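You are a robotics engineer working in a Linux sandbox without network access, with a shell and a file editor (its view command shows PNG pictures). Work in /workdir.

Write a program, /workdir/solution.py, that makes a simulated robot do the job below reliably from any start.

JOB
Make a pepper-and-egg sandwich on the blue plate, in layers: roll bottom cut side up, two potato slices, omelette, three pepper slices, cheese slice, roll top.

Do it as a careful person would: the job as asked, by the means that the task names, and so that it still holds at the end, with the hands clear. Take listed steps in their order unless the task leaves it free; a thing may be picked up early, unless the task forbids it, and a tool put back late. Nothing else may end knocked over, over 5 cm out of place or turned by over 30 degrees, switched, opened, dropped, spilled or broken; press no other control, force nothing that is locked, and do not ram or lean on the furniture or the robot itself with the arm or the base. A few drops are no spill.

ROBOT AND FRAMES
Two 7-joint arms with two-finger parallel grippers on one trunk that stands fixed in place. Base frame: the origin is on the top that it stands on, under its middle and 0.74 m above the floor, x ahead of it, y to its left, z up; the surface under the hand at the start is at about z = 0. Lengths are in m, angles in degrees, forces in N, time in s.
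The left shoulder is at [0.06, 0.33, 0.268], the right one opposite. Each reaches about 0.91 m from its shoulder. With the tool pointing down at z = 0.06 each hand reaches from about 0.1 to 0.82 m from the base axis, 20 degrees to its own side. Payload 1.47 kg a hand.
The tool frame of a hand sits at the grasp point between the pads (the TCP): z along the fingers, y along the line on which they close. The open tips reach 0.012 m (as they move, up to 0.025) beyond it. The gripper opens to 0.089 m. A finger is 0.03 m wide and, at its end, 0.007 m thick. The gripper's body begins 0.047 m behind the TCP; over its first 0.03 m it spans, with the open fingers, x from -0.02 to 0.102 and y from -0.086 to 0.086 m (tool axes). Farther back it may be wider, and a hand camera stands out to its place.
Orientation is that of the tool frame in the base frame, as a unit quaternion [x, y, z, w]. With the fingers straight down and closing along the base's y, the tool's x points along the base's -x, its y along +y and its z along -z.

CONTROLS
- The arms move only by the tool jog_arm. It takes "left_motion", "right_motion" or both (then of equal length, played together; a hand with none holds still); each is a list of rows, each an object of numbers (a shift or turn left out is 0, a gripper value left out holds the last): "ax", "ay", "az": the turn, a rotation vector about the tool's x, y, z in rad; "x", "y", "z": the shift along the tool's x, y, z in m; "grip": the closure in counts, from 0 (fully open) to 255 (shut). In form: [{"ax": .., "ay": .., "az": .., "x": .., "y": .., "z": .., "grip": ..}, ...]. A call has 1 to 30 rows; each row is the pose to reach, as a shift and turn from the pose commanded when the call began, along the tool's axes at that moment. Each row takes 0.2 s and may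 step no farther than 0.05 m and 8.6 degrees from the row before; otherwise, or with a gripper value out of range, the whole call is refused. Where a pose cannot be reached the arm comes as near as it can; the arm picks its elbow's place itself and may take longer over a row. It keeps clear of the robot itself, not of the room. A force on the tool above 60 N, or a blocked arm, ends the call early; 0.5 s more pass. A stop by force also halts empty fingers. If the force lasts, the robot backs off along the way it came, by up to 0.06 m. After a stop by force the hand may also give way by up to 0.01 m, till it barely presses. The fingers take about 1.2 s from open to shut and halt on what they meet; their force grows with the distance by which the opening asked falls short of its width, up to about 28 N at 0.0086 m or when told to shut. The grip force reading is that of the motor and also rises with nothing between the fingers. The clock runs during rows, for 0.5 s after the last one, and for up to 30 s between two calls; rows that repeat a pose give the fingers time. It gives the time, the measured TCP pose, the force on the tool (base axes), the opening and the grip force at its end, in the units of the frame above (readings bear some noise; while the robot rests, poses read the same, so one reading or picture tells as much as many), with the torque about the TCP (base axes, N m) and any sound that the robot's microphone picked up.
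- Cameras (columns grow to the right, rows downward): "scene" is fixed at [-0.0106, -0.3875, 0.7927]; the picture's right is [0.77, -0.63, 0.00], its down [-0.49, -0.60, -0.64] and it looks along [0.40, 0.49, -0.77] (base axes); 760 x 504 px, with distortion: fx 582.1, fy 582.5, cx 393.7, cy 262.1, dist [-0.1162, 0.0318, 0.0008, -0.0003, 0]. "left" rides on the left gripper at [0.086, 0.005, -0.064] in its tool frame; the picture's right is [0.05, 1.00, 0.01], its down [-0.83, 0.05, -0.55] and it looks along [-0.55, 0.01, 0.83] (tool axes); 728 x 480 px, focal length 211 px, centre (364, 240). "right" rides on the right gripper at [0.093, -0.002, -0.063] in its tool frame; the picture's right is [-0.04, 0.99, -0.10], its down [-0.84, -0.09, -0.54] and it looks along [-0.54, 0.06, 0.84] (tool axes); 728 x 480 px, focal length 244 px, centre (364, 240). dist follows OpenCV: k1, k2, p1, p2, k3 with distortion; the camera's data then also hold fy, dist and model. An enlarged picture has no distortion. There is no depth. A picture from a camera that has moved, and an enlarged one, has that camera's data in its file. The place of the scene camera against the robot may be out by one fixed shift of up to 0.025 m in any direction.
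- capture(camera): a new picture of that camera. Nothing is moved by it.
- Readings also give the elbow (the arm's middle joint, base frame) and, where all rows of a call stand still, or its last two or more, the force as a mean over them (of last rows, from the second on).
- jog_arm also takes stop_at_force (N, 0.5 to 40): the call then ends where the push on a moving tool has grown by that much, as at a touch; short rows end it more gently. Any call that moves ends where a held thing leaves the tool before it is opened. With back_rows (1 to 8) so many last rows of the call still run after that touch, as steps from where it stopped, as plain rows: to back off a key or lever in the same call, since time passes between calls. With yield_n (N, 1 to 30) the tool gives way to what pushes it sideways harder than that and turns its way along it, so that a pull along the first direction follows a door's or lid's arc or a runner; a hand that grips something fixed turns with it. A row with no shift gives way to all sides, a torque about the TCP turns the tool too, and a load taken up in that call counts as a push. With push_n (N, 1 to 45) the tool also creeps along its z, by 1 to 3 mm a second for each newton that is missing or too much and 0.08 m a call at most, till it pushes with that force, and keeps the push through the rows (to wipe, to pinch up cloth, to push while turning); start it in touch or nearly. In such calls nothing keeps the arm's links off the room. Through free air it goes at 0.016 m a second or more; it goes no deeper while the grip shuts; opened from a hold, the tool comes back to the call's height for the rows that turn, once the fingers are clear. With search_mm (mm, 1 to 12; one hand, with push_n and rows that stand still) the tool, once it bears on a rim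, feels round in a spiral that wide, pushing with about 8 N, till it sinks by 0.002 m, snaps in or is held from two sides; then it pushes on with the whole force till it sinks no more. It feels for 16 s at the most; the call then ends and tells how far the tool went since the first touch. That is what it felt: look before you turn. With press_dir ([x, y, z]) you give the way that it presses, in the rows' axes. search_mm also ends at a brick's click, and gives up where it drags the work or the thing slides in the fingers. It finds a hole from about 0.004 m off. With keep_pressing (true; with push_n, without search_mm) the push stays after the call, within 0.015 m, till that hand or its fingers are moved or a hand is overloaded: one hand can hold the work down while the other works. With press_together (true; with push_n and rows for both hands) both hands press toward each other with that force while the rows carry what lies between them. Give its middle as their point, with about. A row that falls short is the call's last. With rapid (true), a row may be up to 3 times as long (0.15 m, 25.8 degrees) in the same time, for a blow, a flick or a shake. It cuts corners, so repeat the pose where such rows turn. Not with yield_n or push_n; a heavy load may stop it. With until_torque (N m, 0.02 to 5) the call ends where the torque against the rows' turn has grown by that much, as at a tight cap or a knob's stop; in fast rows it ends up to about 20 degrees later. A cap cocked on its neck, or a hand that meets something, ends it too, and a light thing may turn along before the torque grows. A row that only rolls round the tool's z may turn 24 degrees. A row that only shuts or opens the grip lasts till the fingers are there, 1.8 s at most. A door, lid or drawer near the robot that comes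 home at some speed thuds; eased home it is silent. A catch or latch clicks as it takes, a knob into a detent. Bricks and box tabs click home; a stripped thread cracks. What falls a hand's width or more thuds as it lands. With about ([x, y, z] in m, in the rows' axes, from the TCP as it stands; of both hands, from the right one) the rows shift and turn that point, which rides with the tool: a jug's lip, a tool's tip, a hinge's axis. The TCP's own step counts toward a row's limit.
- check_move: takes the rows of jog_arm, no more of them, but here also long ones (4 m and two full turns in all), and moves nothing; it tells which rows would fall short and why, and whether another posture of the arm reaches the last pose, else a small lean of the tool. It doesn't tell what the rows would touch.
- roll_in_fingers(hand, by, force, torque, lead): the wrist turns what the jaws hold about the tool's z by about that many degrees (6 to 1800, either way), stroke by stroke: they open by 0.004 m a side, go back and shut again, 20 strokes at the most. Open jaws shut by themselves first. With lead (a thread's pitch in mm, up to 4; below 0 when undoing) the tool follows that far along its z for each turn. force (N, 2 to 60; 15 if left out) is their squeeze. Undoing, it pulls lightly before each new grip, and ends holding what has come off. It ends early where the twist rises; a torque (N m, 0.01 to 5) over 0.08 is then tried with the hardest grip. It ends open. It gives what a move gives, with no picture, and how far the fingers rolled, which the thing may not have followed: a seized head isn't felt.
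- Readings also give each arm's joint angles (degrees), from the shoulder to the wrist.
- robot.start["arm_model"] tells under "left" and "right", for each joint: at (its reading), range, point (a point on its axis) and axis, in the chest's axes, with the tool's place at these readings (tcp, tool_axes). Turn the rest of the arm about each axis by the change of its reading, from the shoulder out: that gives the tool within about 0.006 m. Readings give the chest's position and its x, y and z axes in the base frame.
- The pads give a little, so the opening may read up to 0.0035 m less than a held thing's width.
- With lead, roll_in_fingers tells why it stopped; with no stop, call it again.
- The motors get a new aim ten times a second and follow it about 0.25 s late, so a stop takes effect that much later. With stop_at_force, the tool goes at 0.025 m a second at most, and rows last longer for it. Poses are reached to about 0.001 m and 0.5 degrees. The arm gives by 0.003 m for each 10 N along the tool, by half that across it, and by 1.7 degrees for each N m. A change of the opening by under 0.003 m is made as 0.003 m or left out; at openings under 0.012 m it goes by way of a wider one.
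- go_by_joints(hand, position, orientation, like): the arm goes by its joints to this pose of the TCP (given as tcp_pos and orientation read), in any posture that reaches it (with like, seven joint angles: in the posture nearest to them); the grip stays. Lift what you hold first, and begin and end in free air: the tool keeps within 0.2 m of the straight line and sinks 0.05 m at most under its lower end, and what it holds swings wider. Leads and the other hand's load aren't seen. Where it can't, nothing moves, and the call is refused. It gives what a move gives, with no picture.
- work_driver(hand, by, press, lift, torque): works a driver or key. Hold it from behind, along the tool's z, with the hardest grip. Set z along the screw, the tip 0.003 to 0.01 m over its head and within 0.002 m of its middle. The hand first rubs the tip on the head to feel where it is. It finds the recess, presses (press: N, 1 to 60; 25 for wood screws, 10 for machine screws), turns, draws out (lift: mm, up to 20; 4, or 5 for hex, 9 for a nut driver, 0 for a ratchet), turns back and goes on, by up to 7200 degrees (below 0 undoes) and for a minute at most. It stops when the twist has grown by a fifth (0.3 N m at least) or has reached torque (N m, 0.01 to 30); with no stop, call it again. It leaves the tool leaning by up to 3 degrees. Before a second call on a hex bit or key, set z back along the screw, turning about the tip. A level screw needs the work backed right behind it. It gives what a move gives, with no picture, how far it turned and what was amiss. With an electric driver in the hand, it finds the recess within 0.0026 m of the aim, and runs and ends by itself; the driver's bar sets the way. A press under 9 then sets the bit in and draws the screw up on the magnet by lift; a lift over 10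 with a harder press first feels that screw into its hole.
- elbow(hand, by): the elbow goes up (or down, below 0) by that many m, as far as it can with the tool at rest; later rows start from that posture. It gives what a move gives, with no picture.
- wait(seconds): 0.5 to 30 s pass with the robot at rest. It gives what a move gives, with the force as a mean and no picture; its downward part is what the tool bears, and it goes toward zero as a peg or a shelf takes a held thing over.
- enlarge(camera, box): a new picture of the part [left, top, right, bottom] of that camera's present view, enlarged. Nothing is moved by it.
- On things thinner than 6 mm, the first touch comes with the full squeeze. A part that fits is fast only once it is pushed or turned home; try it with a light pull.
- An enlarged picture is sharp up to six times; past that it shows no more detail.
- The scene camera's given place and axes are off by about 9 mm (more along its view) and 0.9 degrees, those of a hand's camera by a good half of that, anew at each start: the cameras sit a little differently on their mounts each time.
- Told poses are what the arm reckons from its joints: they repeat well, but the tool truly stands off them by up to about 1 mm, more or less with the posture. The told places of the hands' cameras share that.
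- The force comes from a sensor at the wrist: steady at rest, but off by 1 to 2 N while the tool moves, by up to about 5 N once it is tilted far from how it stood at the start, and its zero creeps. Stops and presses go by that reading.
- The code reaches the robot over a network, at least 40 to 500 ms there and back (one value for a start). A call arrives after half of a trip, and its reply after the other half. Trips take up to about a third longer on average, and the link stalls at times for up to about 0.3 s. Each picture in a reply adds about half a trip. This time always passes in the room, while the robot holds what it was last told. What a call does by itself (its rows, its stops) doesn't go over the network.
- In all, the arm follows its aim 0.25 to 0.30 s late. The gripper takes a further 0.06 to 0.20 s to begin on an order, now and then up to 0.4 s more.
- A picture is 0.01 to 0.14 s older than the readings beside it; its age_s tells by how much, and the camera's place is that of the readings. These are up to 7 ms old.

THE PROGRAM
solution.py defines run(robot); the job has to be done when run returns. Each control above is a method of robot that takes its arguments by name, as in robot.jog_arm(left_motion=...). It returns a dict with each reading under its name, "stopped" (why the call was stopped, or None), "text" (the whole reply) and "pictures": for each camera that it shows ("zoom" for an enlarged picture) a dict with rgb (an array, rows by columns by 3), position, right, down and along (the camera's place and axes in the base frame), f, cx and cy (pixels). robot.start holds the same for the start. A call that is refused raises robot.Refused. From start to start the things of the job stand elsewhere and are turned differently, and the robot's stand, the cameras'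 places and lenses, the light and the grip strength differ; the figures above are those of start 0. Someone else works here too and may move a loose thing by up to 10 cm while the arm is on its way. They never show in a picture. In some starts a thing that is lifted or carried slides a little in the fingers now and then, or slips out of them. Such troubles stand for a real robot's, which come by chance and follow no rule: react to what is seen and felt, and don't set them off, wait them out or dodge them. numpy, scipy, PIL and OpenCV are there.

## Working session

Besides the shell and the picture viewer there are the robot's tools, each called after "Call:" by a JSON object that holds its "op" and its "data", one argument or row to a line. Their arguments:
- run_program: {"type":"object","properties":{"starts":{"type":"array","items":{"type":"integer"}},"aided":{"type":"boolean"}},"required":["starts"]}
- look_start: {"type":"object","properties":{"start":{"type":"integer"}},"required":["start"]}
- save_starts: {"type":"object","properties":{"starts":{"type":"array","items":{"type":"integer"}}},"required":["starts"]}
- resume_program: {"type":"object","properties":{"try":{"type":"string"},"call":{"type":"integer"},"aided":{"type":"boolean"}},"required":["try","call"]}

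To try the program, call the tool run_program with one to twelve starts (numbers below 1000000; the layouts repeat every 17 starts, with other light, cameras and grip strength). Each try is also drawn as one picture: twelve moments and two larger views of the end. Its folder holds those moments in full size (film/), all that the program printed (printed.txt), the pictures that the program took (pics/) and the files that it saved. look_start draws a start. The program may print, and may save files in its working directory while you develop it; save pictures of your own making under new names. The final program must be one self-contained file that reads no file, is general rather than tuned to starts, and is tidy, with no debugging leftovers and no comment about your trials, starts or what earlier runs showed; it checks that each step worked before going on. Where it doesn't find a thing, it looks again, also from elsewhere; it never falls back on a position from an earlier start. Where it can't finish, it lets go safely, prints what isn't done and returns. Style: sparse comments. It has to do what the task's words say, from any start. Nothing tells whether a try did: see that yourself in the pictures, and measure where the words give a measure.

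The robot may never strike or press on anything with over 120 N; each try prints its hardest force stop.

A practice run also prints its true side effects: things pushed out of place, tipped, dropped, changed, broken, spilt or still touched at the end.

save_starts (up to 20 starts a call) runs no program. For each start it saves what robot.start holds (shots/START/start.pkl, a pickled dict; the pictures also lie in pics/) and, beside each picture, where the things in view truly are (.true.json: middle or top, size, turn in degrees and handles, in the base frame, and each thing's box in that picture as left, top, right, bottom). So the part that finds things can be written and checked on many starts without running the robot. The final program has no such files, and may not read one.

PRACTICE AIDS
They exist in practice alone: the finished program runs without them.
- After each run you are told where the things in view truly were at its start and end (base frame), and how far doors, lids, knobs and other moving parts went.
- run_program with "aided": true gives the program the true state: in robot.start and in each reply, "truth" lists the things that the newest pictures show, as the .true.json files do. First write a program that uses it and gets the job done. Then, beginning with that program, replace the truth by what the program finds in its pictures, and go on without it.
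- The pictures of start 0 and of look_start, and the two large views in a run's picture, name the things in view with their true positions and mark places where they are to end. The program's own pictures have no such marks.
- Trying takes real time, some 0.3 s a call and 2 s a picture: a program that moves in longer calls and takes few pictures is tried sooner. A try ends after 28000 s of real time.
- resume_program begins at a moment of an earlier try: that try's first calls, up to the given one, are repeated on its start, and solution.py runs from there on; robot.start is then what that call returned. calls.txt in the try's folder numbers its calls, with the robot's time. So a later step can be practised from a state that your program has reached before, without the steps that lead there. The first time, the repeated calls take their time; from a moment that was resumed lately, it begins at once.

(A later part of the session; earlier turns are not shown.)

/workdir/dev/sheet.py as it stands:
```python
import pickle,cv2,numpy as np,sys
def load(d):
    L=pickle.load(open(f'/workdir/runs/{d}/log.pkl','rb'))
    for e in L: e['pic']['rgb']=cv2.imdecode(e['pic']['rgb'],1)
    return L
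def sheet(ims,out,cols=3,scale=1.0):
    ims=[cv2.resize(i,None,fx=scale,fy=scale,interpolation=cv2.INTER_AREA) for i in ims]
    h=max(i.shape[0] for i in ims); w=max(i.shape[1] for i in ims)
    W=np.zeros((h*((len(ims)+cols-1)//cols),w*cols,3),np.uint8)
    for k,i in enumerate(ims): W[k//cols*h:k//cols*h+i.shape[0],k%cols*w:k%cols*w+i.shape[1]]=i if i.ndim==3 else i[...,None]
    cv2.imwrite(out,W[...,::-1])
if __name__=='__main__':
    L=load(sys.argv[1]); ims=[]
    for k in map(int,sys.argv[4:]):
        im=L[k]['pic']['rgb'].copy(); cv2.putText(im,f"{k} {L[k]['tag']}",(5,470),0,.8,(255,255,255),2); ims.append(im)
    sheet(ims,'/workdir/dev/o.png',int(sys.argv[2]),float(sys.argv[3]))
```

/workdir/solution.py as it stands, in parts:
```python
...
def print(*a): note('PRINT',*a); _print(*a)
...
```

```bash
cd /workdir && cut -c1-170 runs/007_start0/notes.txt | head -130
```

```text
update [0, 1, 2, 3, 4, 5, 6, 7]
    b0.94  roll bottom [545.3 188.5 8.4] y92 t1 s[160.2 57.9] ERR [0.3 0.5 -0.6] y1 t1
    b0.92  pepper slice [329.7 -155.5 20.9] y131 t0 s[63.6 19.3] ERR [-0.3 0.5 0.9] y-1 t0
    b0.92  pepper slice [375.5 -144.5 20.7] y125 t0 s[64.1 19.1] ERR [-0.5 -0.5 0.7] y-0 t0
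    b0.92  pepper slice [445.8 -177.7 20.2] y97 t0 s[63.6 19.8] ERR [-0.2 0.3 0.2] y-0 t0
    b0.91  blue plate [311.8 48.0 20.0] y106 t0 s[227.5 140.0] ERR [-0.2 -0.0 -0.0] y-0 t0
    b0.87  potato slice [345.8 -279.7 21.0] y160 t0 s[62.9 45.5] ERR [0.8 -0.7 -0.0] y-1 t0
    b0.84  potato slice [440.1 -273.7 20.5] y172 t0 s[63.3 45.2] ERR [0.1 -0.7 -0.5] y-1 t0
    b0.84  cheese slice [244.7 242.5 38.6] y108 t0 s[124.8 50.5] ERR [-0.3 -0.5 0.6] y1 t0
    b0.82  omelette [260.3 -180.5 23.9] y91 t0 s[138.8 54.7] ERR [-0.7 -0.5 0.9] y0 t0
    b0.78  roll top [169.3 212.6 21.1] y91 t10 s[157.7 57.6] ERR [0.3 -1.4 2.1] y1 t-2
    b0.70  griddle [355.7 -208.7 16.3] y177 t0 s[256.7 238.1] ERR [16.7 -1.7 -1.7] y-90 t0
  #8 approach b0.94 roll bottom [545.2 188.8 8.0] y91 t1 s[160.1 58.4] ERR [0.2 0.8 -1.0] y0 t1
  feel True left [1.1 -0.1 4.2] t96.9 [546.2 188.7 18.8] w72.8/72.4 g0.0 Fz0.5
  pinch 58.4 True t102.0 [545.6 188.5 24.4] w52.7/51.2 g4.5 Fz2.6 left [ 15  25   2 121  -2  33 -71]
  carry [0.8 0.1 -0.4] t104.2 [546.4 188.6 87.1] w52.4/51.2 g4.0 Fz-0.6
  carry [-0.3 -0.0 -0.1] t107.5 [311.4 47.7 87.4] w52.4/51.2 g4.1 Fz-0.4
  #9 place b0.92 roll bottom [311.5 48.5 66.5] y106 t3 s[160.2 58.3] ERR [0.5 0.5 -5.5] y0 t2
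  carry [-0.1 -0.0 -0.7] t109.6 [311.1 48.2 51.9] w52.4/51.2 g3.4 Fz-0.4
  feel False left [-0.3 -0.2 1.1] t112.2 [310.9 48.0 41.7] w52.4/51.2 g3.5 Fz0.3
  #10 check b0.96 roll bottom [310.7 48.0 24.4] y105 t0 s[160.3 58.5] ERR [-0.3 -0.0 -0.6] y0 t0
  #11 approach b0.28 potato slice [439.4 -271.0 20.8] y171 t0 s[63.2 45.3] ERR [6.4 -16.0 -0.2] y-2 t0
update [12, 13, 14]
    b0.86  pepper slice [329.4 -155.5 20.8] y131 t0 s[63.6 19.3] ERR [-0.6 0.5 0.8] y-1 t0
    b0.86  pepper slice [375.3 -144.5 20.7] y125 t0 s[64.1 19.0] ERR [-0.7 -0.5 0.7] y-0 t0
    b0.87  pepper slice [445.5 -177.6 20.4] y97 t0 s[63.4 20.0] ERR [-0.5 0.4 0.4] y-0 t0
    b0.36  blue plate [311.7 48.0 19.7] y106 t0 s[227.7 140.1] ERR [-0.3 -0.0 -0.3] y-0 t0
    b0.85  potato slice [345.6 -279.6 20.9] y160 t0 s[62.9 45.5] ERR [0.6 -0.6 -0.1] y-1 t0
    b0.00  cheese slice [244.6 242.7 38.1] y107 t0 s[124.9 50.6] ERR [-0.4 -0.3 0.1] y0 t0
    b0.59  omelette [260.0 -180.7 23.5] y91 t0 s[139.0 54.7] ERR [-1.0 -0.7 0.5] y0 t0
    b0.74  roll top [168.8 213.1 20.2] y91 t10 s[158.3 57.8] ERR [-0.2 -0.9 1.2] y1 t-2
    b0.70  griddle [355.7 -208.7 16.3] y177 t0 s[256.7 238.1] ERR [16.7 -1.7 -0.7] y-90 t0
    b0.84  potato slice [428.6 -244.8 21.5] y171 t0 s[62.8 44.5] ERR [-0.4 -0.8 0.5] y-2 t0
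    b0.84 S roll bottom [310.7 48.0 24.4] y105 t0 s[160.3 58.5] ERR [-0.3 -0.0 -0.6] y0 t0
PRINT Trying again: the potato slice is no longer where it was seen.
  #15 approach b0.76 potato slice [428.7 -244.6 21.4] y172 t0 s[62.5 44.2] ERR [-0.3 -0.6 0.4] y-1 t0
  feel True left [-0.2 0.4 2.5] t158.4 [428.5 -244.2 36.1] w62.0/61.9 g0.1 Fz0.5
  pinch 47.9 True t161.0 [428.4 -244.2 39.5] w48.4/45.9 g5.9 Fz0.5 right [ -9   5  22 148  -4  27  -2]
  carry [-0.6 0.3 0.1] t162.8 [427.8 -243.9 86.4] w48.4/45.9 g5.6 Fz-0.3
  carry [0.5 -0.0 -0.9] t167.3 [320.2 15.0 85.4] w48.4/45.9 g6.0 Fz-0.3
  #16 place b0.75 potato slice [320.6 13.7 65.5] y-101 t1 s[62.5 44.1] ERR [0.6 -1.3 -1.5] y-1 t1
  carry [0.1 -0.3 -0.7] t169.0 [319.2 15.8 65.6] w48.4/45.9 g5.1 Fz0.2
  feel True left [0.4 0.2 3.0] t171.6 [319.5 16.3 57.3] w48.4/45.9 g5.7 Fz0.8
  #17 check b0.64 potato slice [319.4 16.5 38.7] y-104 t1 s[62.7 44.1] ERR [0.4 -0.5 -0.3] y-5 t1
  #18 approach b0.80 potato slice [345.4 -279.9 20.7] y159 t0 s[62.3 44.9] ERR [0.4 -0.9 -0.3] y-2 t0
  feel True left [0.3 0.0 2.9] t189.3 [345.7 -279.8 33.9] w70.1/69.8 g0.0 Fz0.6
  pinch 55.8 True t191.9 [345.4 -279.7 38.5] w56.4/53.8 g6.1 Fz0.3 right [   1  -10   10  165    4   24 -102]
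  carry [0.7 -0.1 -0.1] t193.8 [346.1 -279.8 89.4] w56.4/53.8 g5.9 Fz-0.3
  carry [-0.8 -0.0 -1.4] t198.2 [301.0 80.9 88.1] w56.1/53.8 g4.9 Fz-0.2
  #19 place b0.74 potato slice [301.5 79.7 69.0] y156 t1 s[62.3 44.9] ERR [1.5 -2.3 -1.0] y2 t-0
  carry [0.1 -0.0 -0.3] t199.9 [301.7 81.9 65.2] w56.1/53.8 g4.4 Fz-0.5
  feel True left [-0.1 0.3 3.3] t202.4 [301.5 82.2 56.8] w56.1/53.8 g4.9 Fz0.0
  #20 check b0.68 potato slice [301.2 82.5 39.1] y158 t1 s[62.6 45.0] ERR [0.2 -0.5 0.1] y4 t1
  #21 approach b0.89 omelette [260.7 -182.9 23.5] y92 t0 s[138.1 55.0] ERR [-0.3 -2.9 0.5] y1 t0
  feel True left [0.5 -0.5 9.8] t230.6 [261.2 -183.4 41.8] w68.8/69.0 g0.2 Fz0.8
  pinch 55.0 True t233.1 [261.1 -183.7 46.6] w54.9/53.0 g4.8 Fz0.9 left [ 47  32  24 108 -18  44  -8]
  carry [0.0 0.5 -0.2] t235.1 [261.1 -183.2 97.1] w54.9/53.0 g4.7 Fz-1.0
  carry [-0.1 0.7 -1.2] t238.1 [310.8 47.9 96.1] w54.9/53.0 g5.3 Fz-0.6
  #22 place b0.77 omelette [310.4 49.5 70.9] y105 t0 s[138.1 54.9] ERR [0.4 -1.5 -1.1] y1 t0
  carry [0.3 -0.5 -0.2] t239.3 [311.4 45.7 85.2] w54.9/53.0 g4.4 Fz-0.7
  feel True left [-0.2 -0.0 2.5] t242.1 [310.9 46.2 75.9] w54.9/53.0 g4.8 Fz0.2
  #23 check b0.81 omelette [310.4 47.4 52.6] y105 t0 s[138.0 55.1] ERR [0.4 -1.6 0.6] y-0 t0
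  #24 approach b0.92 pepper slice [329.2 -155.3 20.6] y132 t0 s[63.0 19.3] ERR [-0.8 0.7 0.6] y-0 t0
  feel True left [0.8 -0.0 2.2] t264.8 [330.0 -155.4 40.1] w34.1/33.3 g0.0 Fz0.3
  pinch 19.3 True t267.4 [329.9 -155.1 41.0] w18.9/17.3 g3.7 Fz0.3 right [ 27  -5   6 160   1  25 -99]
  carry [-0.3 0.1 0.6] t269.5 [329.6 -155.0 107.5] w18.3/17.3 g3.2 Fz-0.2
  carry [0.5 0.3 0.1] t273.1 [311.5 48.3 107.0] w18.9/17.3 g3.6 Fz0.0
  #25 place b0.56 pepper slice [314.5 49.4 85.9] y-165 t3 s[63.0 19.3] ERR [0.5 0.4 -1.1] y0 t1
  carry [0.4 -1.0 -0.8] t274.6 [307.2 45.6 92.6] w18.9/17.3 g3.7 Fz0.0
  feel True left [-0.2 0.5 4.0] t277.0 [306.6 47.1 85.4] w18.9/17.3 g3.4 Fz0.2
  #26 check b0.92 pepper slice [310.3 47.6 63.5] y-165 t1 s[62.8 19.2] ERR [0.3 -0.4 -0.5] y0 t1
  #27 approach b0.93 pepper slice [375.1 -144.2 20.7] y125 t0 s[64.1 19.1] ERR [-0.9 -0.2 0.7] y-0 t0
  feel True left [1.3 0.9 1.9] t294.3 [376.4 -143.3 39.9] w33.2/33.1 g0.0 Fz0.5
  pinch 19.1 True t299.8 [375.4 -144.3 41.0] w18.3/15.8 g6.8 Fz0.3 right [ 25   3   6 150   0  27 -94]
  carry [-0.5 0.8 0.4] t302.2 [374.9 -143.5 115.2] w18.3/15.8 g7.0 Fz0.0
  carry [-0.1 -0.0 -0.5] t306.1 [321.0 10.4 114.3] w18.3/15.8 g7.0 Fz0.2
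  #28 place b0.75 pepper slice [322.4 10.3 93.1] y-165 t1 s[64.1 19.1] ERR [1.4 -0.7 0.1] y-0 t1
  carry [0.3 -0.2 0.0] t307.9 [319.6 10.0 93.8] w18.3/15.8 g6.8 Fz0.4
  feel True left [-0.3 0.3 3.0] t310.8 [319.0 10.5 84.8] w18.3/15.8 g6.6 Fz1.0
  #29 check b0.92 pepper slice [320.4 11.0 63.4] y-164 t1 s[63.9 19.0] ERR [1.4 0.0 -0.6] y-0 t1
  #30 approach b0.90 pepper slice [445.7 -178.0 20.2] y97 t0 s[62.8 19.8] ERR [-0.3 0.0 0.2] y0 t0
  feel True left [0.5 0.2 2.6] t329.1 [446.3 -177.9 40.3] w30.1/29.8 g0.1 Fz0.1
  pinch 19.8 True t334.2 [445.5 -177.3 41.3] w18.3/16.5 g3.9 Fz-0.1 right [ 17  10   4 141   0  29 -76]
  carry [-0.1 -0.3 0.2] t336.6 [445.4 -177.6 115.7] w18.3/16.5 g4.0 Fz-0.3
  carry [0.4 -0.0 -0.7] t341.5 [300.1 85.3 114.8] w18.3/16.5 g3.9 Fz0.2
  #31 place b0.67 pepper slice [302.2 86.3 92.2] y-165 t1 s[62.8 19.8] ERR [1.2 0.3 -0.8] y0 t0
  carry [-0.6 0.1 0.0] t343.2 [297.4 84.4 95.1] w18.3/16.5 g4.3 Fz0.0
  feel True left [-0.1 -0.0 2.2] t346.0 [297.9 84.3 85.3] w18.3/16.5 g4.5 Fz0.5
  #32 check b0.92 pepper slice [299.7 85.7 63.1] y-165 t1 s[62.6 19.7] ERR [0.7 0.7 -0.9] y0 t1
  #33 approach b0.81 cheese slice [245.1 242.3 38.2] y107 t0 s[126.8 50.2] ERR [0.1 -0.7 0.2] y0 t0
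  feel True left [-0.2 0.3 5.7] t364.7 [244.9 242.6 65.6] w24.8/25.0 g0.1 Fz0.9
  feel False left [0.1 0.5 -0.4] t369.6 [245.2 242.8 57.6] w64.8/64.2 g0.1 Fz0.3
  pinch 50.2 True t373.7 [245.2 242.8 57.6] w49.6/46.9 g6.8 Fz0.7 right [ 58  38  17  94 -13  50 -27]
  carry [-0.3 0.0 0.9] t375.9 [244.9 242.8 113.1] w49.6/46.9 g7.0 Fz-0.7
  carry [0.0 -0.8 -0.6] t378.6 [310.6 47.6 111.6] w49.6/46.9 g7.4 Fz-0.2
  #34 place b0.81 cheese slice [310.6 47.8 88.9] y105 t0 s[126.8 50.2] ERR [0.6 -0.2 -0.1] y0 t0
  carry [-0.5 0.1 -0.0] t379.9 [310.3 47.8 101.2] w49.6/46.9 g7.5 Fz-0.1
  feel True left [-0.1 0.6 4.9] t382.2 [310.7 48.3 94.1] w49.6/46.9 g7.7 Fz0.6
  #35 check b0.69 cheese slice [310.5 48.0 71.2] y105 t1 s[126.6 50.5] ERR [0.5 -0.0 0.2] y0 t1
PRINT Trying again: the right hand does not reach [0.158 0.213 0.17 ].
PRINT Trying again: the right hand does not reach [0.158 0.213 0.17 ].
PRINT Trying again: the right hand does not reach [0.158 0.213 0.17 ].
PRINT Trying again: the right hand does not reach [0.158 0.213 0.17 ].
PRINT Trying again: the right hand does not reach [0.158 0.213 0.17 ].
PRINT Trying again: the right hand does not reach [0.158 0.213 0.17 ].
PRINT Trying again: the right hand does not reach [0.158 0.213 0.17 ].
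PRINT Trying again: the right hand does not reach [0.158 0.213 0.17 ].
PRINT Not finished: the roll top could not be laid.
```

```bash
cd /workdir && ls runs/007_start0 runs/007_start0/film; ls runs/007_start0/pics | wc -l; du -sh runs
```

```text
runs/007_start0:
calls.txt
film
film.png
log.pkl
notes.txt
pics
printed.txt
solution.py

runs/007_start0/film:
00_0s.png
01_28s.png
02_48s.png
03_73s.png
04_104s.png
05_129s.png
06_163s.png
07_192s.png
08_242s.png
09_306s.png
10_362s.png
11_433s.png
82
536M	runs
```

View /workdir/runs/007_start0/film.png

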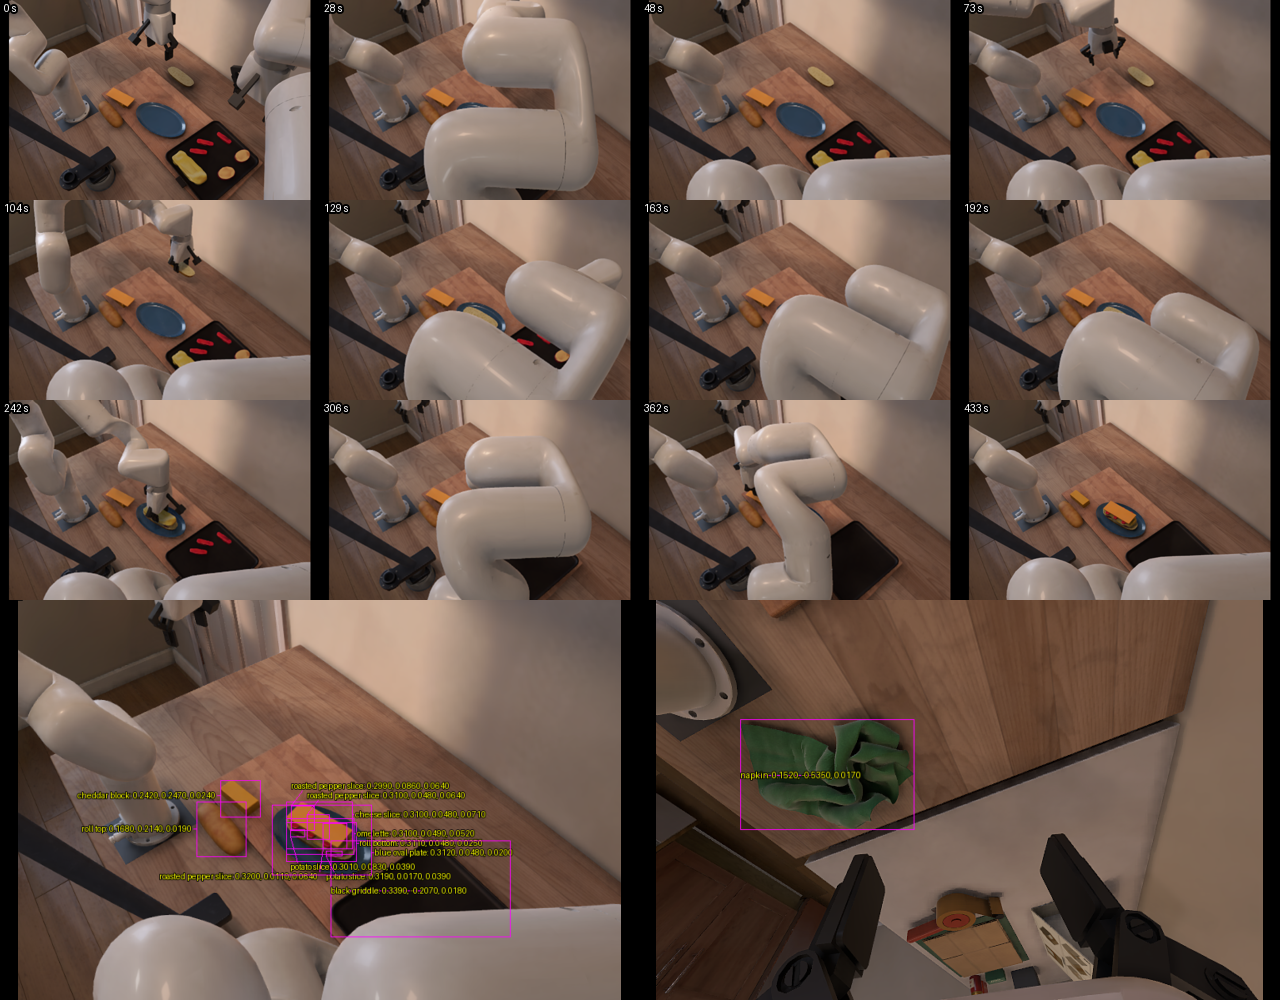

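```bash
cd /workdir && cut -c1-150 runs/007_start10/notes.txt | grep -v carry | head -100; cat runs/007_start10/printed.txt | head -30
```

```text
update [0, 1, 2, 3, 4, 5, 6, 7]
    b0.92  pepper slice [509.6 -231.9 14.3] y130 t0 s[61.3 19.2] ERR [-0.4 1.1 3.3] y0 t0
    b0.92  pepper slice [451.1 -227.9 13.0] y85 t0 s[61.9 19.0] ERR [0.1 0.1 2.0] y-1 t0
    b0.91  pepper slice [389.2 -217.3 12.5] y63 t0 s[62.1 19.5] ERR [-0.8 -0.3 1.5] y-0 t0
    b0.90  blue plate [373.2 -43.6 12.5] y109 t1 s[229.9 140.4] ERR [-0.8 -0.6 1.5] y0 t1
    b0.82  roll bottom [490.5 315.3 12.3] y37 t14 s[161.7 59.2] ERR [0.5 0.3 1.3] y-0 t-1
    b0.81  cheese slice [290.4 179.2 31.4] y0 t0 s[125.9 49.0] ERR [0.4 -0.8 2.4] y0 t0
    b0.77  roll top [225.8 -1.3 14.1] y102 t13 s[159.7 57.8] ERR [-1.2 -0.3 1.1] y0 t-2
    b0.76  potato slice [510.0 -335.3 15.2] y37 t0 s[60.0 42.2] ERR [0.0 -0.3 2.2] y-1 t0
    b0.75  omelette [352.4 -292.8 16.3] y119 t0 s[139.0 57.2] ERR [0.4 -1.8 1.3] y-0 t0
    b0.73  griddle [430.2 -276.9 10.4] y12 t0 s[265.3 218.0] ERR [9.2 0.1 0.4] y-89 t0
    b0.73  potato slice [441.6 -333.3 15.4] y131 t0 s[59.3 43.1] ERR [0.6 -0.3 2.4] y-1 t0
  #8 approach b0.97 roll bottom [489.8 315.5 12.3] y37 t14 s[162.0 59.6] ERR [-0.2 0.5 1.3] y-0 t-1
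  feel False left [0.2 0.3 0.6] t98.9 [489.9 317.3 19.0] w74.1/73.6 g0.1 Fz0.3
  STOP stopped in row 3 (left hand): the held thing left the tool; the commanded p t103.3 [489.3 319.0 26.0] w55.9/55.5 g0.9 Fz-0.4
  pinch 59.6 True t107.7 [489.4 319.5 26.7] w50.4/49.3 g2.0 Fz1.1 left [  15   16  -17  136   35   33 -174]
  #9 place b0.91 roll bottom [372.3 -38.9 56.5] y108 t5 s[162.0 59.5] ERR [-1.7 4.1 -7.5] y-1 t4
  feel False left [-0.3 0.1 0.8] t118.9 [373.9 -46.4 38.2] w50.4/49.3 g1.9 Fz-0.1
  #10 check b0.94 roll bottom [373.6 -46.7 17.7] y110 t0 s[162.3 59.6] ERR [-0.4 0.3 1.7] y-0 t0
  #11 approach b0.88 potato slice [440.4 -332.3 15.1] y132 t0 s[59.6 42.9] ERR [-0.6 0.7 2.1] y-0 t0
  feel True left [-0.4 -0.0 0.7] t144.3 [440.0 -332.3 29.0] w56.7/56.9 g0.1 Fz1.3
  pinch 42.9 True t146.9 [440.5 -332.0 32.5] w42.4/40.9 g3.0 Fz0.3 right [   4    6   -4  148    0   26 -132]
  #12 place b0.86 potato slice [385.4 -78.4 62.9] y109 t0 s[59.6 42.9] ERR [-0.6 -0.4 1.9] y-1 t0
  feel True left [0.6 0.2 4.4] t156.2 [386.0 -77.6 49.4] w42.4/40.9 g3.2 Fz0.5
  #13 check b0.76 potato slice [386.0 -78.2 31.8] y110 t1 s[59.6 43.0] ERR [-1.0 -0.2 0.8] y0 t1
  #14 approach b0.80 potato slice [509.9 -334.8 14.9] y37 t0 s[60.0 42.3] ERR [-0.1 0.2 1.9] y-1 t0
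  feel False left [0.2 0.1 0.7] t174.5 [510.1 -334.7 26.6] w68.1/67.4 g0.6 Fz0.6
  pinch 53.4 True t177.7 [510.0 -334.7 33.3] w54.3/51.4 g7.9 Fz0.4 right [ -2  16   1 133  -1  31 -87]
  #15 place b0.82 potato slice [361.3 -14.9 65.0] y60 t0 s[60.0 42.3] ERR [-0.7 0.1 2.0] y-1 t0
  feel True left [0.2 -0.2 4.6] t188.0 [362.3 -14.7 50.7] w54.3/51.4 g8.4 Fz-0.1
  #16 check b0.67 potato slice [361.9 -15.3 32.1] y58 t1 s[60.2 42.2] ERR [-1.1 -0.3 1.1] y-3 t1
  #17 approach b0.96 omelette [351.4 -291.0 16.5] y119 t0 s[139.3 57.1] ERR [-0.6 -0.0 1.5] y-0 t0
  feel True left [0.4 0.0 1.0] t206.0 [351.8 -291.0 27.3] w64.0/64.1 g0.2 Fz0.8
  pinch 57.1 True t208.5 [351.6 -290.9 30.9] w56.4/55.1 g3.8 Fz1.2 right [  12   -7   -4  165   -1   22 -110]
  #18 place b0.90 omelette [372.6 -46.7 64.9] y110 t1 s[139.3 57.1] ERR [-0.4 -0.7 0.9] y-0 t1
  feel True left [0.3 -0.1 3.9] t217.7 [373.8 -46.2 60.0] w56.4/55.1 g3.6 Fz0.0
  #19 check b0.88 omelette [373.8 -46.0 45.2] y110 t0 s[139.3 57.2] ERR [-0.2 -0.0 1.2] y0 t0
  #20 approach b0.96 pepper slice [508.9 -231.5 13.9] y131 t0 s[61.2 19.2] ERR [-1.1 1.5 2.9] y1 t0
  feel True left [0.0 0.2 0.8] t234.9 [509.0 -231.4 32.0] w33.3/33.2 g0.0 Fz0.9
  pinch 19.2 True t240.9 [509.0 -231.2 32.9] w17.7/15.9 g3.7 Fz0.8 right [  11   18    2  131    0   32 -118]
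  #21 place b0.57 pepper slice [375.0 -45.1 78.3] y-160 t1 s[61.2 19.2] ERR [0.0 0.9 1.3] y1 t1
  feel True left [-0.1 -0.3 3.7] t251.0 [370.9 -48.8 76.7] w17.7/15.9 g3.9 Fz0.6
  #22 check b0.92 pepper slice [372.9 -47.9 56.1] y-160 t1 s[61.1 19.1] ERR [-0.1 0.1 0.1] y1 t1
  #23 approach b0.93 pepper slice [450.9 -226.8 13.4] y86 t0 s[61.4 19.0] ERR [-0.1 1.2 2.4] y-0 t0
  feel True left [0.0 -0.2 1.5] t270.8 [450.9 -227.1 32.2] w32.5/33.0 g0.2 Fz0.8
  pinch 19.0 True t276.1 [451.1 -227.1 33.2] w17.7/15.7 g4.9 Fz0.0 right [  4  10  10 143  -3  28 -68]
  #24 place b0.64 pepper slice [385.7 -84.1 87.5] y20 t1 s[61.3 19.0] ERR [-0.3 -0.1 1.5] y-0 t-0
  feel True left [0.1 -0.3 3.4] t286.3 [387.8 -83.2 76.9] w17.7/15.7 g4.7 Fz1.2
  #25 check b0.92 pepper slice [386.2 -83.1 56.1] y20 t1 s[61.2 18.9] ERR [-0.8 -0.1 0.1] y-0 t1
  #26 approach b0.94 pepper slice [389.6 -215.7 13.5] y62 t0 s[61.6 19.4] ERR [-0.4 1.3 2.5] y-1 t0
  feel True left [0.2 0.4 1.1] t302.8 [387.4 -219.8 31.9] w33.5/33.4 g0.0 Fz0.9
  STOP stopped in row 3 (right hand): the held thing left the tool; the commanded  t305.9 [387.4 -219.8 32.9] w22.1/17.4 g1.3 Fz0.1
  STOP stopped in row 3 (right hand): the held thing left the tool; the commanded  t316.0 [387.4 -219.8 32.7] w13.3/13.5 g0.0 Fz0.2
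  pinch 19.4 False t317.4 [387.4 -219.8 32.7] w13.3/13.5 g0.0 Fz0.2 right [ 11   1   8 154  -1  25 -42]
update [27, 28, 29]
    b0.00  cheese slice [290.7 179.3 31.8] y1 t0 s[126.0 49.1] ERR [0.7 -0.7 2.8] y1 t0
    b0.75  roll top [226.3 -1.1 15.4] y102 t13 s[159.6 58.2] ERR [-0.7 -0.1 2.4] y0 t-2
    b0.83  griddle [430.2 -276.9 10.4] y12 t0 s[265.3 218.0] ERR [9.2 0.1 0.4] y-89 t0
    b-0.33 S roll bottom [373.6 -46.7 17.7] y110 t0 s[162.3 59.6] ERR [-1.4 0.3 1.7] y-0 t0
    b0.02 S potato slice [386.0 -78.2 31.8] y110 t1 s[59.6 43.0] ERR [-1.0 -1.2 0.8] y0 t1
    b0.21 S potato slice [361.9 -15.3 32.1] y58 t1 s[60.2 42.2] ERR [-1.1 -0.3 1.1] y-3 t1
    b0.55 S omelette [373.8 -46.0 45.2] y110 t0 s[139.3 57.2] ERR [-0.2 -0.0 1.2] y0 t0
    b0.60 S pepper slice [372.9 -47.9 56.1] y-160 t1 s[61.1 19.1] ERR [-0.1 0.1 0.1] y-0 t1
    b0.59 S pepper slice [386.2 -83.1 56.1] y20 t1 s[61.2 18.9] ERR [-0.8 -0.1 0.1] y-0 t1
PRINT Trying again: the pepper slice was not caught.
update [30, 31, 32, 33, 34, 35, 36, 37]
    b0.79  cheese slice [290.7 179.3 31.8] y1 t0 s[126.0 49.1] ERR [0.7 -0.7 2.8] y1 t0
    b0.74  roll top [226.3 -1.1 15.4] y102 t13 s[159.6 58.2] ERR [-0.7 -0.1 2.4] y0 t-2
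    b0.78  griddle [430.2 -276.9 10.4] y12 t0 s[265.3 218.0] ERR [9.2 0.1 0.4] y-89 t0
    b0.07 S roll bottom [373.6 -46.7 17.7] y110 t0 s[162.3 59.6] ERR [-1.4 0.3 1.7] y-0 t0
    b0.04 S potato slice [386.0 -78.2 31.8] y110 t1 s[59.6 43.0] ERR [-1.0 -1.2 0.8] y0 t1
    b0.15 S potato slice [361.9 -15.3 32.1] y58 t1 s[60.2 42.2] ERR [-1.1 -0.3 1.1] y-3 t1
    b0.45 S omelette [373.8 -46.0 45.2] y110 t0 s[139.3 57.2] ERR [-0.2 -0.0 1.2] y0 t0
    b0.54 S pepper slice [372.9 -47.9 56.1] y-160 t1 s[61.1 19.1] ERR [-0.1 0.1 0.1] y-0 t1
    b0.57 S pepper slice [386.2 -83.1 56.1] y20 t1 s[61.2 18.9] ERR [-0.8 -0.1 0.1] y-0 t1
update [38, 39, 40, 41, 42, 43, 44, 45]
    b0.84  cheese slice [290.7 179.3 31.8] y1 t0 s[126.0 49.1] ERR [0.7 -0.7 2.8] y1 t0
    b0.78  roll top [226.3 -1.1 15.4] y102 t13 s[159.6 58.2] ERR [-0.7 -0.1 2.4] y0 t-2
    b0.78  griddle [430.2 -276.9 10.4] y12 t0 s[265.3 218.0] ERR [9.2 0.1 0.4] y-89 t0
    b0.19 S roll bottom [373.6 -46.7 17.7] y110 t0 s[162.3 59.6] ERR [-1.4 0.3 1.7] y-0 t0
    b0.01 S potato slice [386.0 -78.2 31.8] y110 t1 s[59.6 43.0] ERR [-1.0 -1.2 0.8] y0 t1
    b0.17 S potato slice [361.9 -15.3 32.1] y58 t1 s[60.2 42.2] ERR [-1.1 -0.3 1.1] y-3 t1
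    b0.47 S omelette [373.8 -46.0 45.2] y110 t0 s[139.3 57.2] ERR [-0.2 -0.0 1.2] y0 t0
    b0.79 S pepper slice [372.9 -47.9 56.1] y-160 t1 s[61.1 19.1] ERR [-0.1 0.1 0.1] y-0 t1
    b0.70 S pepper slice [386.2 -83.1 56.1] y20 t1 s[61.2 18.9] ERR [-0.8 -0.1 0.1] y-0 t1
PRINT Trying again: no pepper slice is to be seen.
update [46, 47, 48, 49, 50, 51, 52, 53]
    b0.79  cheese slice [290.7 179.3 31.8] y1 t0 s[126.0 49.1] ERR [0.7 -0.7 2.8] y1 t0
    b0.74  roll top [226.3 -1.1 15.4] y102 t13 s[159.6 58.2] ERR [-0.7 -0.1 2.4] y0 t-2
    b0.78  griddle [430.2 -276.9 10.4] y12 t0 s[265.3 218.0] ERR [9.2 0.1 0.4] y-89 t0
    b0.08 S roll bottom [373.6 -46.7 17.7] y110 t0 s[162.3 59.6] ERR [-1.4 0.3 1.7] y-0 t0
    b0.06 S potato slice [386.0 -78.2 31.8] y110 t1 s[59.6 43.0] ERR [-1.0 -1.2 0.8] y0 t1
    b0.16 S potato slice [361.9 -15.3 32.1] y58 t1 s[60.2 42.2] ERR [-1.1 -0.3 1.1] y-3 t1
    b0.45 S omelette [373.8 -46.0 45.2] y110 t0 s[139.3 57.2] ERR [-0.2 -0.0 1.2] y0 t0
    b0.54 S pepper slice [372.9 -47.9 56.1] y-160 t1 s[61.1 19.1] ERR [-0.1 0.1 0.1] y-0 t1
    b0.56 S pepper slice [386.2 -83.1 56.1] y20 t1 s[61.2 18.9] ERR [-0.8 -0.1 0.1] y-0 t1
update [54, 55, 56, 57, 58, 59, 60, 61]
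    b0.83  cheese slice [290.7 179.3 31.8] y1 t0 s[126.0 49.1] ERR [0.7 -0.7 2.8] y1 t0
    b0.78  roll top [226.3 -1.1 15.4] y102 t13 s[159.6 58.2] ERR [-0.7 -0.1 2.4] y0 t-2
    b0.78  griddle [430.2 -276.9 10.4] y12 t0 s[265.3 218.0] ERR [9.2 0.1 0.4] y-89 t0
Trying again: the pepper slice was not caught.
Trying again: no pepper slice is to be seen.
Trying again: no pepper slice is to be seen.
Trying again: no pepper slice is to be seen.
Trying again: no pepper slice is to be seen.
Trying again: no pepper slice is to be seen.
Trying again: no pepper slice is to be seen.
Trying again: no pepper slice is to be seen.
Not finished: the pepper slice could not be laid.
```

```bash
cd /workdir && head -3 runs/007_start10/calls.txt | cut -c1-300; awk '{print}' runs/007_start10/calls.txt | grep -n -E " (30[0-9]|31[0-9])\.[0-9]" | cut -c1-330 | head -30
```

```text
1 0.1 s capture
2 0.2 s capture
3 5.9 s jog_arm
152:152 300.4 s jog_arm
153:153 302.8 s jog_arm
154:154 303.9 s jog_arm
155:155 305.9 s jog_arm
156:156 307.2 s wait
157:157 308.4 s jog_arm
158:158 309.9 s jog_arm
159:159 311.1 s jog_arm
160:160 312.5 s jog_arm
161:161 313.7 s jog_arm
162:162 316.0 s jog_arm
163:163 317.4 s wait
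164:164 319.2 s jog_arm
```

```bash
cd /workdir && python3 dev/sheet.py 007_start10 2 0.9 26 27 28 29
```

```text
(no output)
```

View /workdir/dev/o.png

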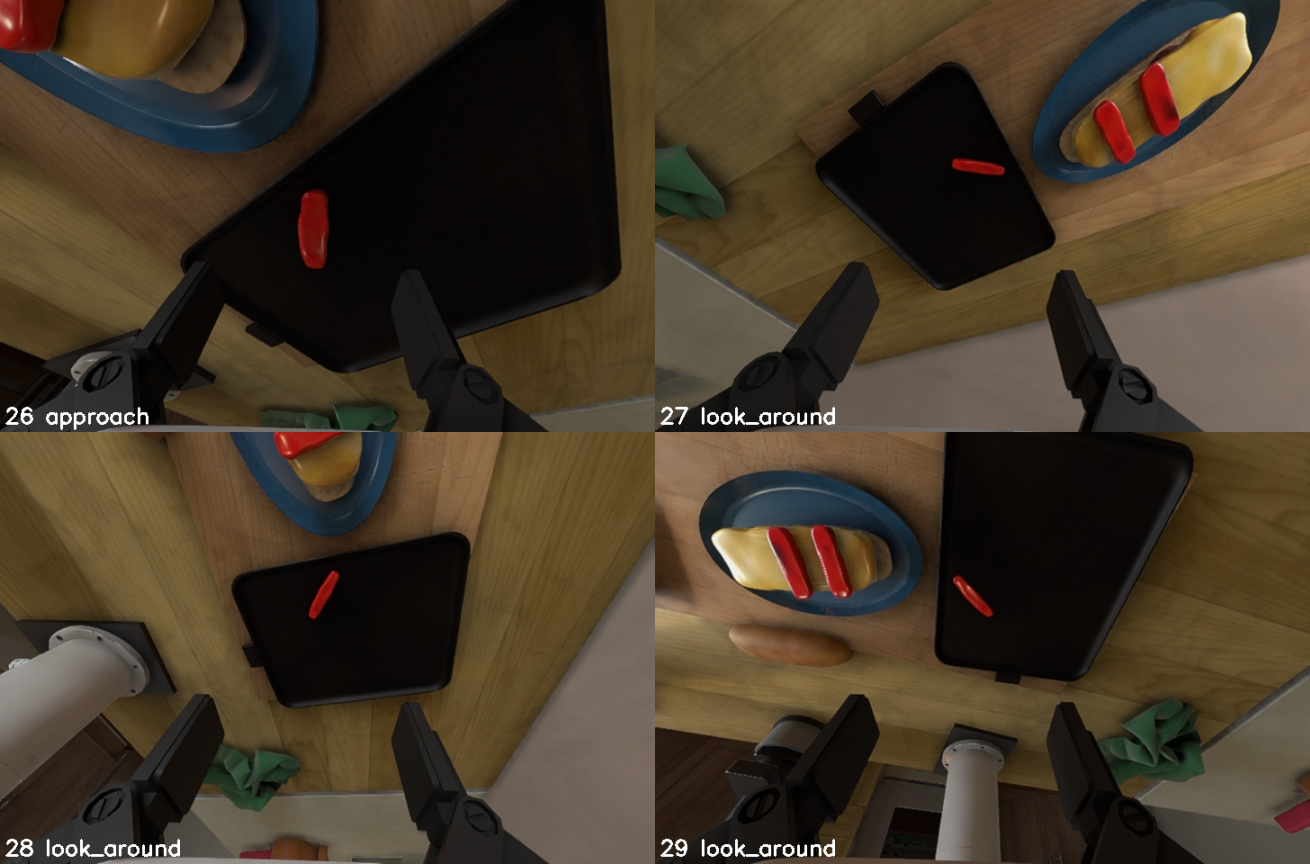

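```bash
cd /workdir && cat > dev/x1.py <<'EOF'
def run(robot):
    def show(tag,r): print(tag,r['time'],r['right_gripper_width'],r['right_gripper_force'],r['right_force'],r['right_tcp_pos'][2],(r['stopped'] or '')[:60])
    show('start',robot.start)
    def so(w,n=3):
        r=robot.jog_arm(right_motion=[{'grip':255*(1-w/88.7)}]*n); show(w,r)
        if r['stopped']: show('wait',robot.wait(seconds=0.8))
    for w in (17.4,21.1,16.1,19.8,14.8,18.5,13.5): so(w)
EOF
cp dev/x1.py solution.py
```

```text
(no output)
```

Call:
{"op": "resume_program", "data": {
  "try": "007_start10",
  "call": 154
}}

```text
start 10: the program ran to its end; ended at 317 s after 9 calls; force stops 0; side effects: sub pepper broken; the hand isn't clear of sub pepper; picture: runs/008_start10/film.png
truly, at the start (base frame, m): roll bottom middle [0.49, 0.315, 0.011], turned 37.0 degrees; potato slice middle [0.441, -0.333, 0.013], turned -48.0 degrees; potato slice middle [0.51, -0.335, 0.013], turned -142.0 degrees; omelette middle [0.352, -0.291, 0.015], turned 119.0 degrees; roasted pepper slice middle [0.39, -0.217, 0.011], turned -117.0 degrees; roasted pepper slice middle [0.451, -0.228, 0.011], turned -94.0 degrees; roasted pepper slice middle [0.51, -0.233, 0.011], turned -50.0 degrees; cheese slice middle [0.29, 0.18, 0.029], turned 0.0 degrees; roll top middle [0.227, -0.001, 0.013], turned 102.0 degrees; blue oval plate middle [0.374, -0.043, 0.011], turned -71.0 degrees; cheddar block middle [0.29, 0.183, 0.015], turned 160.0 degrees; beech cutting board middle [0.394, -0.045, -0.003], turned -85.0 degrees; black griddle middle [0.421, -0.277, 0.01], turned 101.0 degrees
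truly, at the end (base frame, m): roll bottom middle [0.375, -0.047, 0.016], turned 110.0 degrees; potato slice middle [0.387, -0.077, 0.031], turned -70.0 degrees; potato slice middle [0.363, -0.015, 0.031], turned -119.0 degrees; omelette middle [0.374, -0.046, 0.044], turned 110.0 degrees; roasted pepper slice middle [0.389, -0.217, 0.011], turned -117.0 degrees; roasted pepper slice middle [0.387, -0.083, 0.056], turned -160.0 degrees; roasted pepper slice middle [0.373, -0.048, 0.056], turned 20.0 degrees; cheese slice middle [0.29, 0.18, 0.029], turned 0.0 degrees; roll top middle [0.227, -0.001, 0.013], turned 102.0 degrees; blue oval plate middle [0.374, -0.043, 0.011], turned -71.0 degrees; black griddle middle [0.421, -0.277, 0.01], turned 101.0 degrees; beech cutting board middle [0.394, -0.045, -0.003], turned -85.0 degrees; cheddar block middle [0.29, 0.183, 0.015], turned 160.0 degrees
start 303.9 0.0335 0.0 [0.0, -0.2, 0.4] 0.0331 
17.4 305.9 0.0221 1.2 [-0.1, -0.2, 0.1] 0.0329 stopped in row 3 (right hand): the held thing left the tool;
wait 307.2 0.0177 0.1 [-0.1, -0.5, 0.0] 0.0329 
21.1 308.4 0.0216 0.0 [-0.1, -0.4, 0.2] 0.0329 
16.1 309.9 0.0164 0.0 [0.0, -0.3, 0.2] 0.0328 
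19.8 311.1 0.0195 0.0 [-0.1, -0.2, 0.2] 0.0328 
14.8 312.5 0.0148 1.3 [0.0, -0.3, 0.2] 0.0328 
18.5 313.7 0.0187 0.0 [-0.1, -0.3, 0.2] 0.0327 
13.5 316.0 0.0133 0.0 [-0.2, -0.4, 0.2] 0.0327 stopped in row 3 (right hand): the held thing left the tool;
wait 317.4 0.0133 0.1 [-0.1, -0.3, 0.2] 0.0327
```

```bash
cd /workdir && cat > solution.py <<'EOF'
def run(robot):
    def show(tag,r): print(tag,r['time'],r['right_gripper_width'],r['right_gripper_force'],r['right_force'][2],(r['stopped'] or '')[:60], r.get('sound',''))
    def so(w,n=3,q=False):
        r=robot.jog_arm(right_motion=[{'grip':255*(1-w/88.7)}]*n)
        if not q or r['stopped']: show(w,r)
        if r['stopped']: print(r['text']); show('wait',robot.wait(seconds=0.8))
    for k in range(3):
        so(24.5,q=True); so(21); so(17.4); so(33.5,q=True)
    for k in range(8):
        so(17.4); so(33.5,q=True)
EOF
```

```text
(no output)
```

Call:
{"op": "resume_program", "data": {
  "try": "007_start10",
  "call": 154
}}

```text
start 10: the program ran to its end; ended at 346 s after 28 calls; force stops 0; side effects: sub pepper broken; the hand isn't clear of sub pepper; picture: runs/009_start10/film.png
truly, at the start (base frame, m): roll bottom middle [0.49, 0.315, 0.011], turned 37.0 degrees; potato slice middle [0.441, -0.333, 0.013], turned -48.0 degrees; potato slice middle [0.51, -0.335, 0.013], turned -142.0 degrees; omelette middle [0.352, -0.291, 0.015], turned 119.0 degrees; roasted pepper slice middle [0.39, -0.217, 0.011], turned -117.0 degrees; roasted pepper slice middle [0.451, -0.228, 0.011], turned -94.0 degrees; roasted pepper slice middle [0.51, -0.233, 0.011], turned -50.0 degrees; cheese slice middle [0.29, 0.18, 0.029], turned 0.0 degrees; roll top middle [0.227, -0.001,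 0.013], turned 102.0 degrees; blue oval plate middle [0.374, -0.043, 0.011], turned -71.0 degrees; cheddar block middle [0.29, 0.183, 0.015], turned 160.0 degrees; beech cutting board middle [0.394, -0.045, -0.003], turned -85.0 degrees; black griddle middle [0.421, -0.277, 0.01], turned 101.0 degrees
truly, at the end (base frame, m): roll bottom middle [0.375, -0.047, 0.016], turned 110.0 degrees; potato slice middle [0.387, -0.077, 0.031], turned -70.0 degrees; omelette middle [0.374, -0.046, 0.044], turned 110.0 degrees; roasted pepper slice middle [0.389, -0.217, 0.011], turned -117.0 degrees; cheese slice middle [0.29, 0.18, 0.029], turned 0.0 degrees; roll top middle [0.227, -0.001, 0.013], turned 102.0 degrees; blue oval plate middle [0.374, -0.043, 0.011], turned -71.0 degrees; black griddle middle [0.421, -0.277, 0.01], turned 101.0 degrees; beech cutting board middle [0.394, -0.045, -0.003], turned -85.0 degrees; cheddar block middle [0.29, 0.183, 0.015], turned 160.0 degrees
21 306.7 0.0208 0.1 0.3  
17.4 307.9 0.0151 21.9 0.3  
21 311.9 0.0208 0.1 0.2  
17.4 313.2 0.0177 0.0 0.1  
21 317.6 0.0208 0.0 -0.2  
17.4 318.9 0.0177 0.2 -0.1  
17.4 322.3 0.0177 0.0 -0.1  
17.4 325.5 0.0177 0.1 -0.1  
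17.4 328.6 0.0177 0.1 0.0  
17.4 331.8 0.0177 0.0 -0.1  
17.4 335.0 0.0177 0.1 0.0  
17.4 338.3 0.0177 0.0 -0.1  
17.4 341.5 0.0177 0.0 -0.1  
17.4 344.8 0.0177 0.0 0.1
```

```bash
cd /workdir && cat > solution.py <<'EOF'
def run(robot):
    def show(tag,r): print(tag,r['time'],r['right_gripper_width'],r['right_gripper_force'],r['right_force'][2],r['right_tcp_pos'][2],(r['stopped'] or '')[:60])
    def so(w,n=3,q=False):
        r=robot.jog_arm(right_motion=[{'grip':255*(1-w/88.7)}]*n)
        if not q or r['stopped']: show(w,r)
        if r['stopped']: show('wait',robot.wait(seconds=0.8))
        return r
    robot.jog_arm(right_motion=[{'z':-0.003}]*2)
    for k in range(8):
        for j in range(2):
            r=so(17.4); so(33.5,q=True)
        if r['right_gripper_force']<1: break
        robot.jog_arm(right_motion=[{'z':0.0005}]*2)
EOF
```

```text
(no output)
```

Call:
{"op": "resume_program", "data": {
  "try": "007_start10",
  "call": 154
}}

```text
start 10: the program ran to its end; ended at 328 s after 16 calls; force stops 0; side effects: sub pepper broken; the hand isn't clear of sub pepper; picture: runs/010_start10/film.png
truly, at the start (base frame, m): roll bottom middle [0.49, 0.315, 0.011], turned 37.0 degrees; potato slice middle [0.441, -0.333, 0.013], turned -48.0 degrees; potato slice middle [0.51, -0.335, 0.013], turned -142.0 degrees; omelette middle [0.352, -0.291, 0.015], turned 119.0 degrees; roasted pepper slice middle [0.39, -0.217, 0.011], turned -117.0 degrees; roasted pepper slice middle [0.451, -0.228, 0.011], turned -94.0 degrees; roasted pepper slice middle [0.51, -0.233, 0.011], turned -50.0 degrees; cheese slice middle [0.29, 0.18, 0.029], turned 0.0 degrees; roll top middle [0.227, -0.001, 0.013], turned 102.0 degrees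; blue oval plate middle [0.374, -0.043, 0.011], turned -71.0 degrees; cheddar block middle [0.29, 0.183, 0.015], turned 160.0 degrees; beech cutting board middle [0.394, -0.045, -0.003], turned -85.0 degrees; black griddle middle [0.421, -0.277, 0.01], turned 101.0 degrees
truly, at the end (base frame, m): roll bottom middle [0.375, -0.047, 0.016], turned 110.0 degrees; potato slice middle [0.387, -0.077, 0.031], turned -70.0 degrees; omelette middle [0.374, -0.046, 0.044], turned 110.0 degrees; roasted pepper slice middle [0.389, -0.217, 0.011], turned -118.0 degrees; cheese slice middle [0.29, 0.18, 0.029], turned 0.0 degrees; roll top middle [0.227, -0.001, 0.013], turned 102.0 degrees; blue oval plate middle [0.374, -0.043, 0.011], turned -71.0 degrees; black griddle middle [0.421, -0.277, 0.01], turned 101.0 degrees; beech cutting board middle [0.394, -0.045, -0.003], turned -85.0 degrees; cheddar block middle [0.29, 0.183, 0.015], turned 160.0 degrees
17.4 306.5 0.0179 1.3 0.2 0.0362 
17.4 309.7 0.0179 1.8 0.3 0.0362 
17.4 314.0 0.0179 0.7 0.1 0.0361 
17.4 317.2 0.0179 1.8 0.2 0.0361 
17.4 321.8 0.0265 0.4 0.2 0.0348 stopped in row 3 (right hand): the held thing left the tool;
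wait 323.2 0.0172 0.1 0.2 0.0347 
17.4 326.4 0.0172 0.0 0.2 0.0347
```

```bash
cd /workdir && cat > solution.py <<'EOF'
def run(robot):
    def show(tag,r): print(tag,r['time'],r['right_gripper_width'],r['right_gripper_force'],r['right_force'][2],r['right_tcp_pos'][2],(r['stopped'] or '')[:60])
    def so(w,n=3,q=False):
        r=robot.jog_arm(right_motion=[{'grip':255*(1-w/88.7)}]*n)
        if not q or r['stopped']: show(w,r)
        if r['stopped']: print(r['text'][:400]); show('wait',robot.wait(seconds=0.8))
        return r
    for w in (15.5,15.5,15.5,16,16,16.5,16.5,17,17,17.4,17.4):
        r=so(w); so(33.5,q=True)
        if r['stopped']: break
EOF
```

```text
(no output)
```

Call:
{"op": "resume_program", "data": {
  "try": "007_start10",
  "call": 154
}}

```text
start 10: the program ran to its end; ended at 332 s after 17 calls; force stops 0; side effects: sub pepper broken; the hand isn't clear of sub pepper; picture: runs/011_start10/film.png
truly, at the start (base frame, m): roll bottom middle [0.49, 0.315, 0.011], turned 37.0 degrees; potato slice middle [0.441, -0.333, 0.013], turned -48.0 degrees; potato slice middle [0.51, -0.335, 0.013], turned -142.0 degrees; omelette middle [0.352, -0.291, 0.015], turned 119.0 degrees; roasted pepper slice middle [0.39, -0.217, 0.011], turned -117.0 degrees; roasted pepper slice middle [0.451, -0.228, 0.011], turned -94.0 degrees; roasted pepper slice middle [0.51, -0.233, 0.011], turned -50.0 degrees; cheese slice middle [0.29, 0.18, 0.029], turned 0.0 degrees; roll top middle [0.227, -0.001, 0.013], turned 102.0 degrees; blue oval plate middle [0.374, -0.043, 0.011], turned -71.0 degrees; cheddar block middle [0.29, 0.183, 0.015], turned 160.0 degrees; beech cutting board middle [0.394, -0.045, -0.003], turned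 -85.0 degrees; black griddle middle [0.421, -0.277, 0.01], turned 101.0 degrees
truly, at the end (base frame, m): roll bottom middle [0.375, -0.047, 0.016], turned 110.0 degrees; potato slice middle [0.387, -0.077, 0.031], turned -70.0 degrees; omelette middle [0.374, -0.046, 0.044], turned 110.0 degrees; roasted pepper slice middle [0.39, -0.217, 0.011], turned -118.0 degrees; cheese slice middle [0.29, 0.18, 0.029], turned 0.0 degrees; roll top middle [0.227, -0.001, 0.013], turned 102.0 degrees; blue oval plate middle [0.374, -0.043, 0.011], turned -71.0 degrees; black griddle middle [0.421, -0.277, 0.01], turned 101.0 degrees; beech cutting board middle [0.394, -0.045, -0.003], turned -85.0 degrees; cheddar block middle [0.29, 0.183, 0.015], turned 160.0 degrees
15.5 305.5 0.0177 4.3 0.2 0.033 
15.5 308.7 0.0177 5.0 0.2 0.0329 
15.5 311.9 0.0177 5.6 0.3 0.0329 
16 315.2 0.0179 3.8 0.4 0.0328 
16 318.9 0.0177 4.9 0.3 0.0328 
16.5 322.2 0.0177 3.4 0.3 0.0328 
16.5 325.4 0.0179 3.3 0.2 0.0327 
17 329.3 0.0177 0.9 0.3 0.0334 stopped in row 3 (right hand): the held thing left the tool;
time: 329.3
left_tcp_pos: [0.3288, 0.5399, 0.2684]
left_orientation: [0.82, -0.573, -0.001, 0.0]
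left_force: [0.4, -0.5, 0.1]
left_mean force: [0.4, -0.63, -0.18]
left_torque: [0.07, 0.06, 0.0]
left_gripper_width: 0.0889
left_gripper_force: 0.1
left_joint angles: [-21.8, -27.3, -13.5, 135.4, -6.6, 71.4, -101.7]
left_elbow: [-0.027, 0.308, 0.552]
right_tcp_pos: [0.3876, -0.2199, 0.0334]
right_orien
wait 330.6 0.0169 0.1 0.2 0.0335
```

```bash
cd /workdir && cat > solution.py <<'EOF'
def run(robot):
    def so(w,n=3,q=False):
        r=robot.jog_arm(right_motion=[{'grip':255*(1-w/88.7)}]*n)
        if not q or r['stopped']: print(f"{w}:{r['right_gripper_width']*1000:.1f}/{r['right_gripper_force']}",'STOP' if r['stopped'] else '',end=' ')
        return r
    for w in (15.5,15.0,14.5,15.0,15.5,16.0,15.5): so(w)
    print()
    for w in (14.5,13.8,13.1,12.4,11.7,11,10.3,9.6,8.9):
        so(25,q=True); r=so(w); so(25,q=True); r=so(15.5); print()
        if r['right_gripper_force']<1: break
EOF
```

```text
(no output)
```

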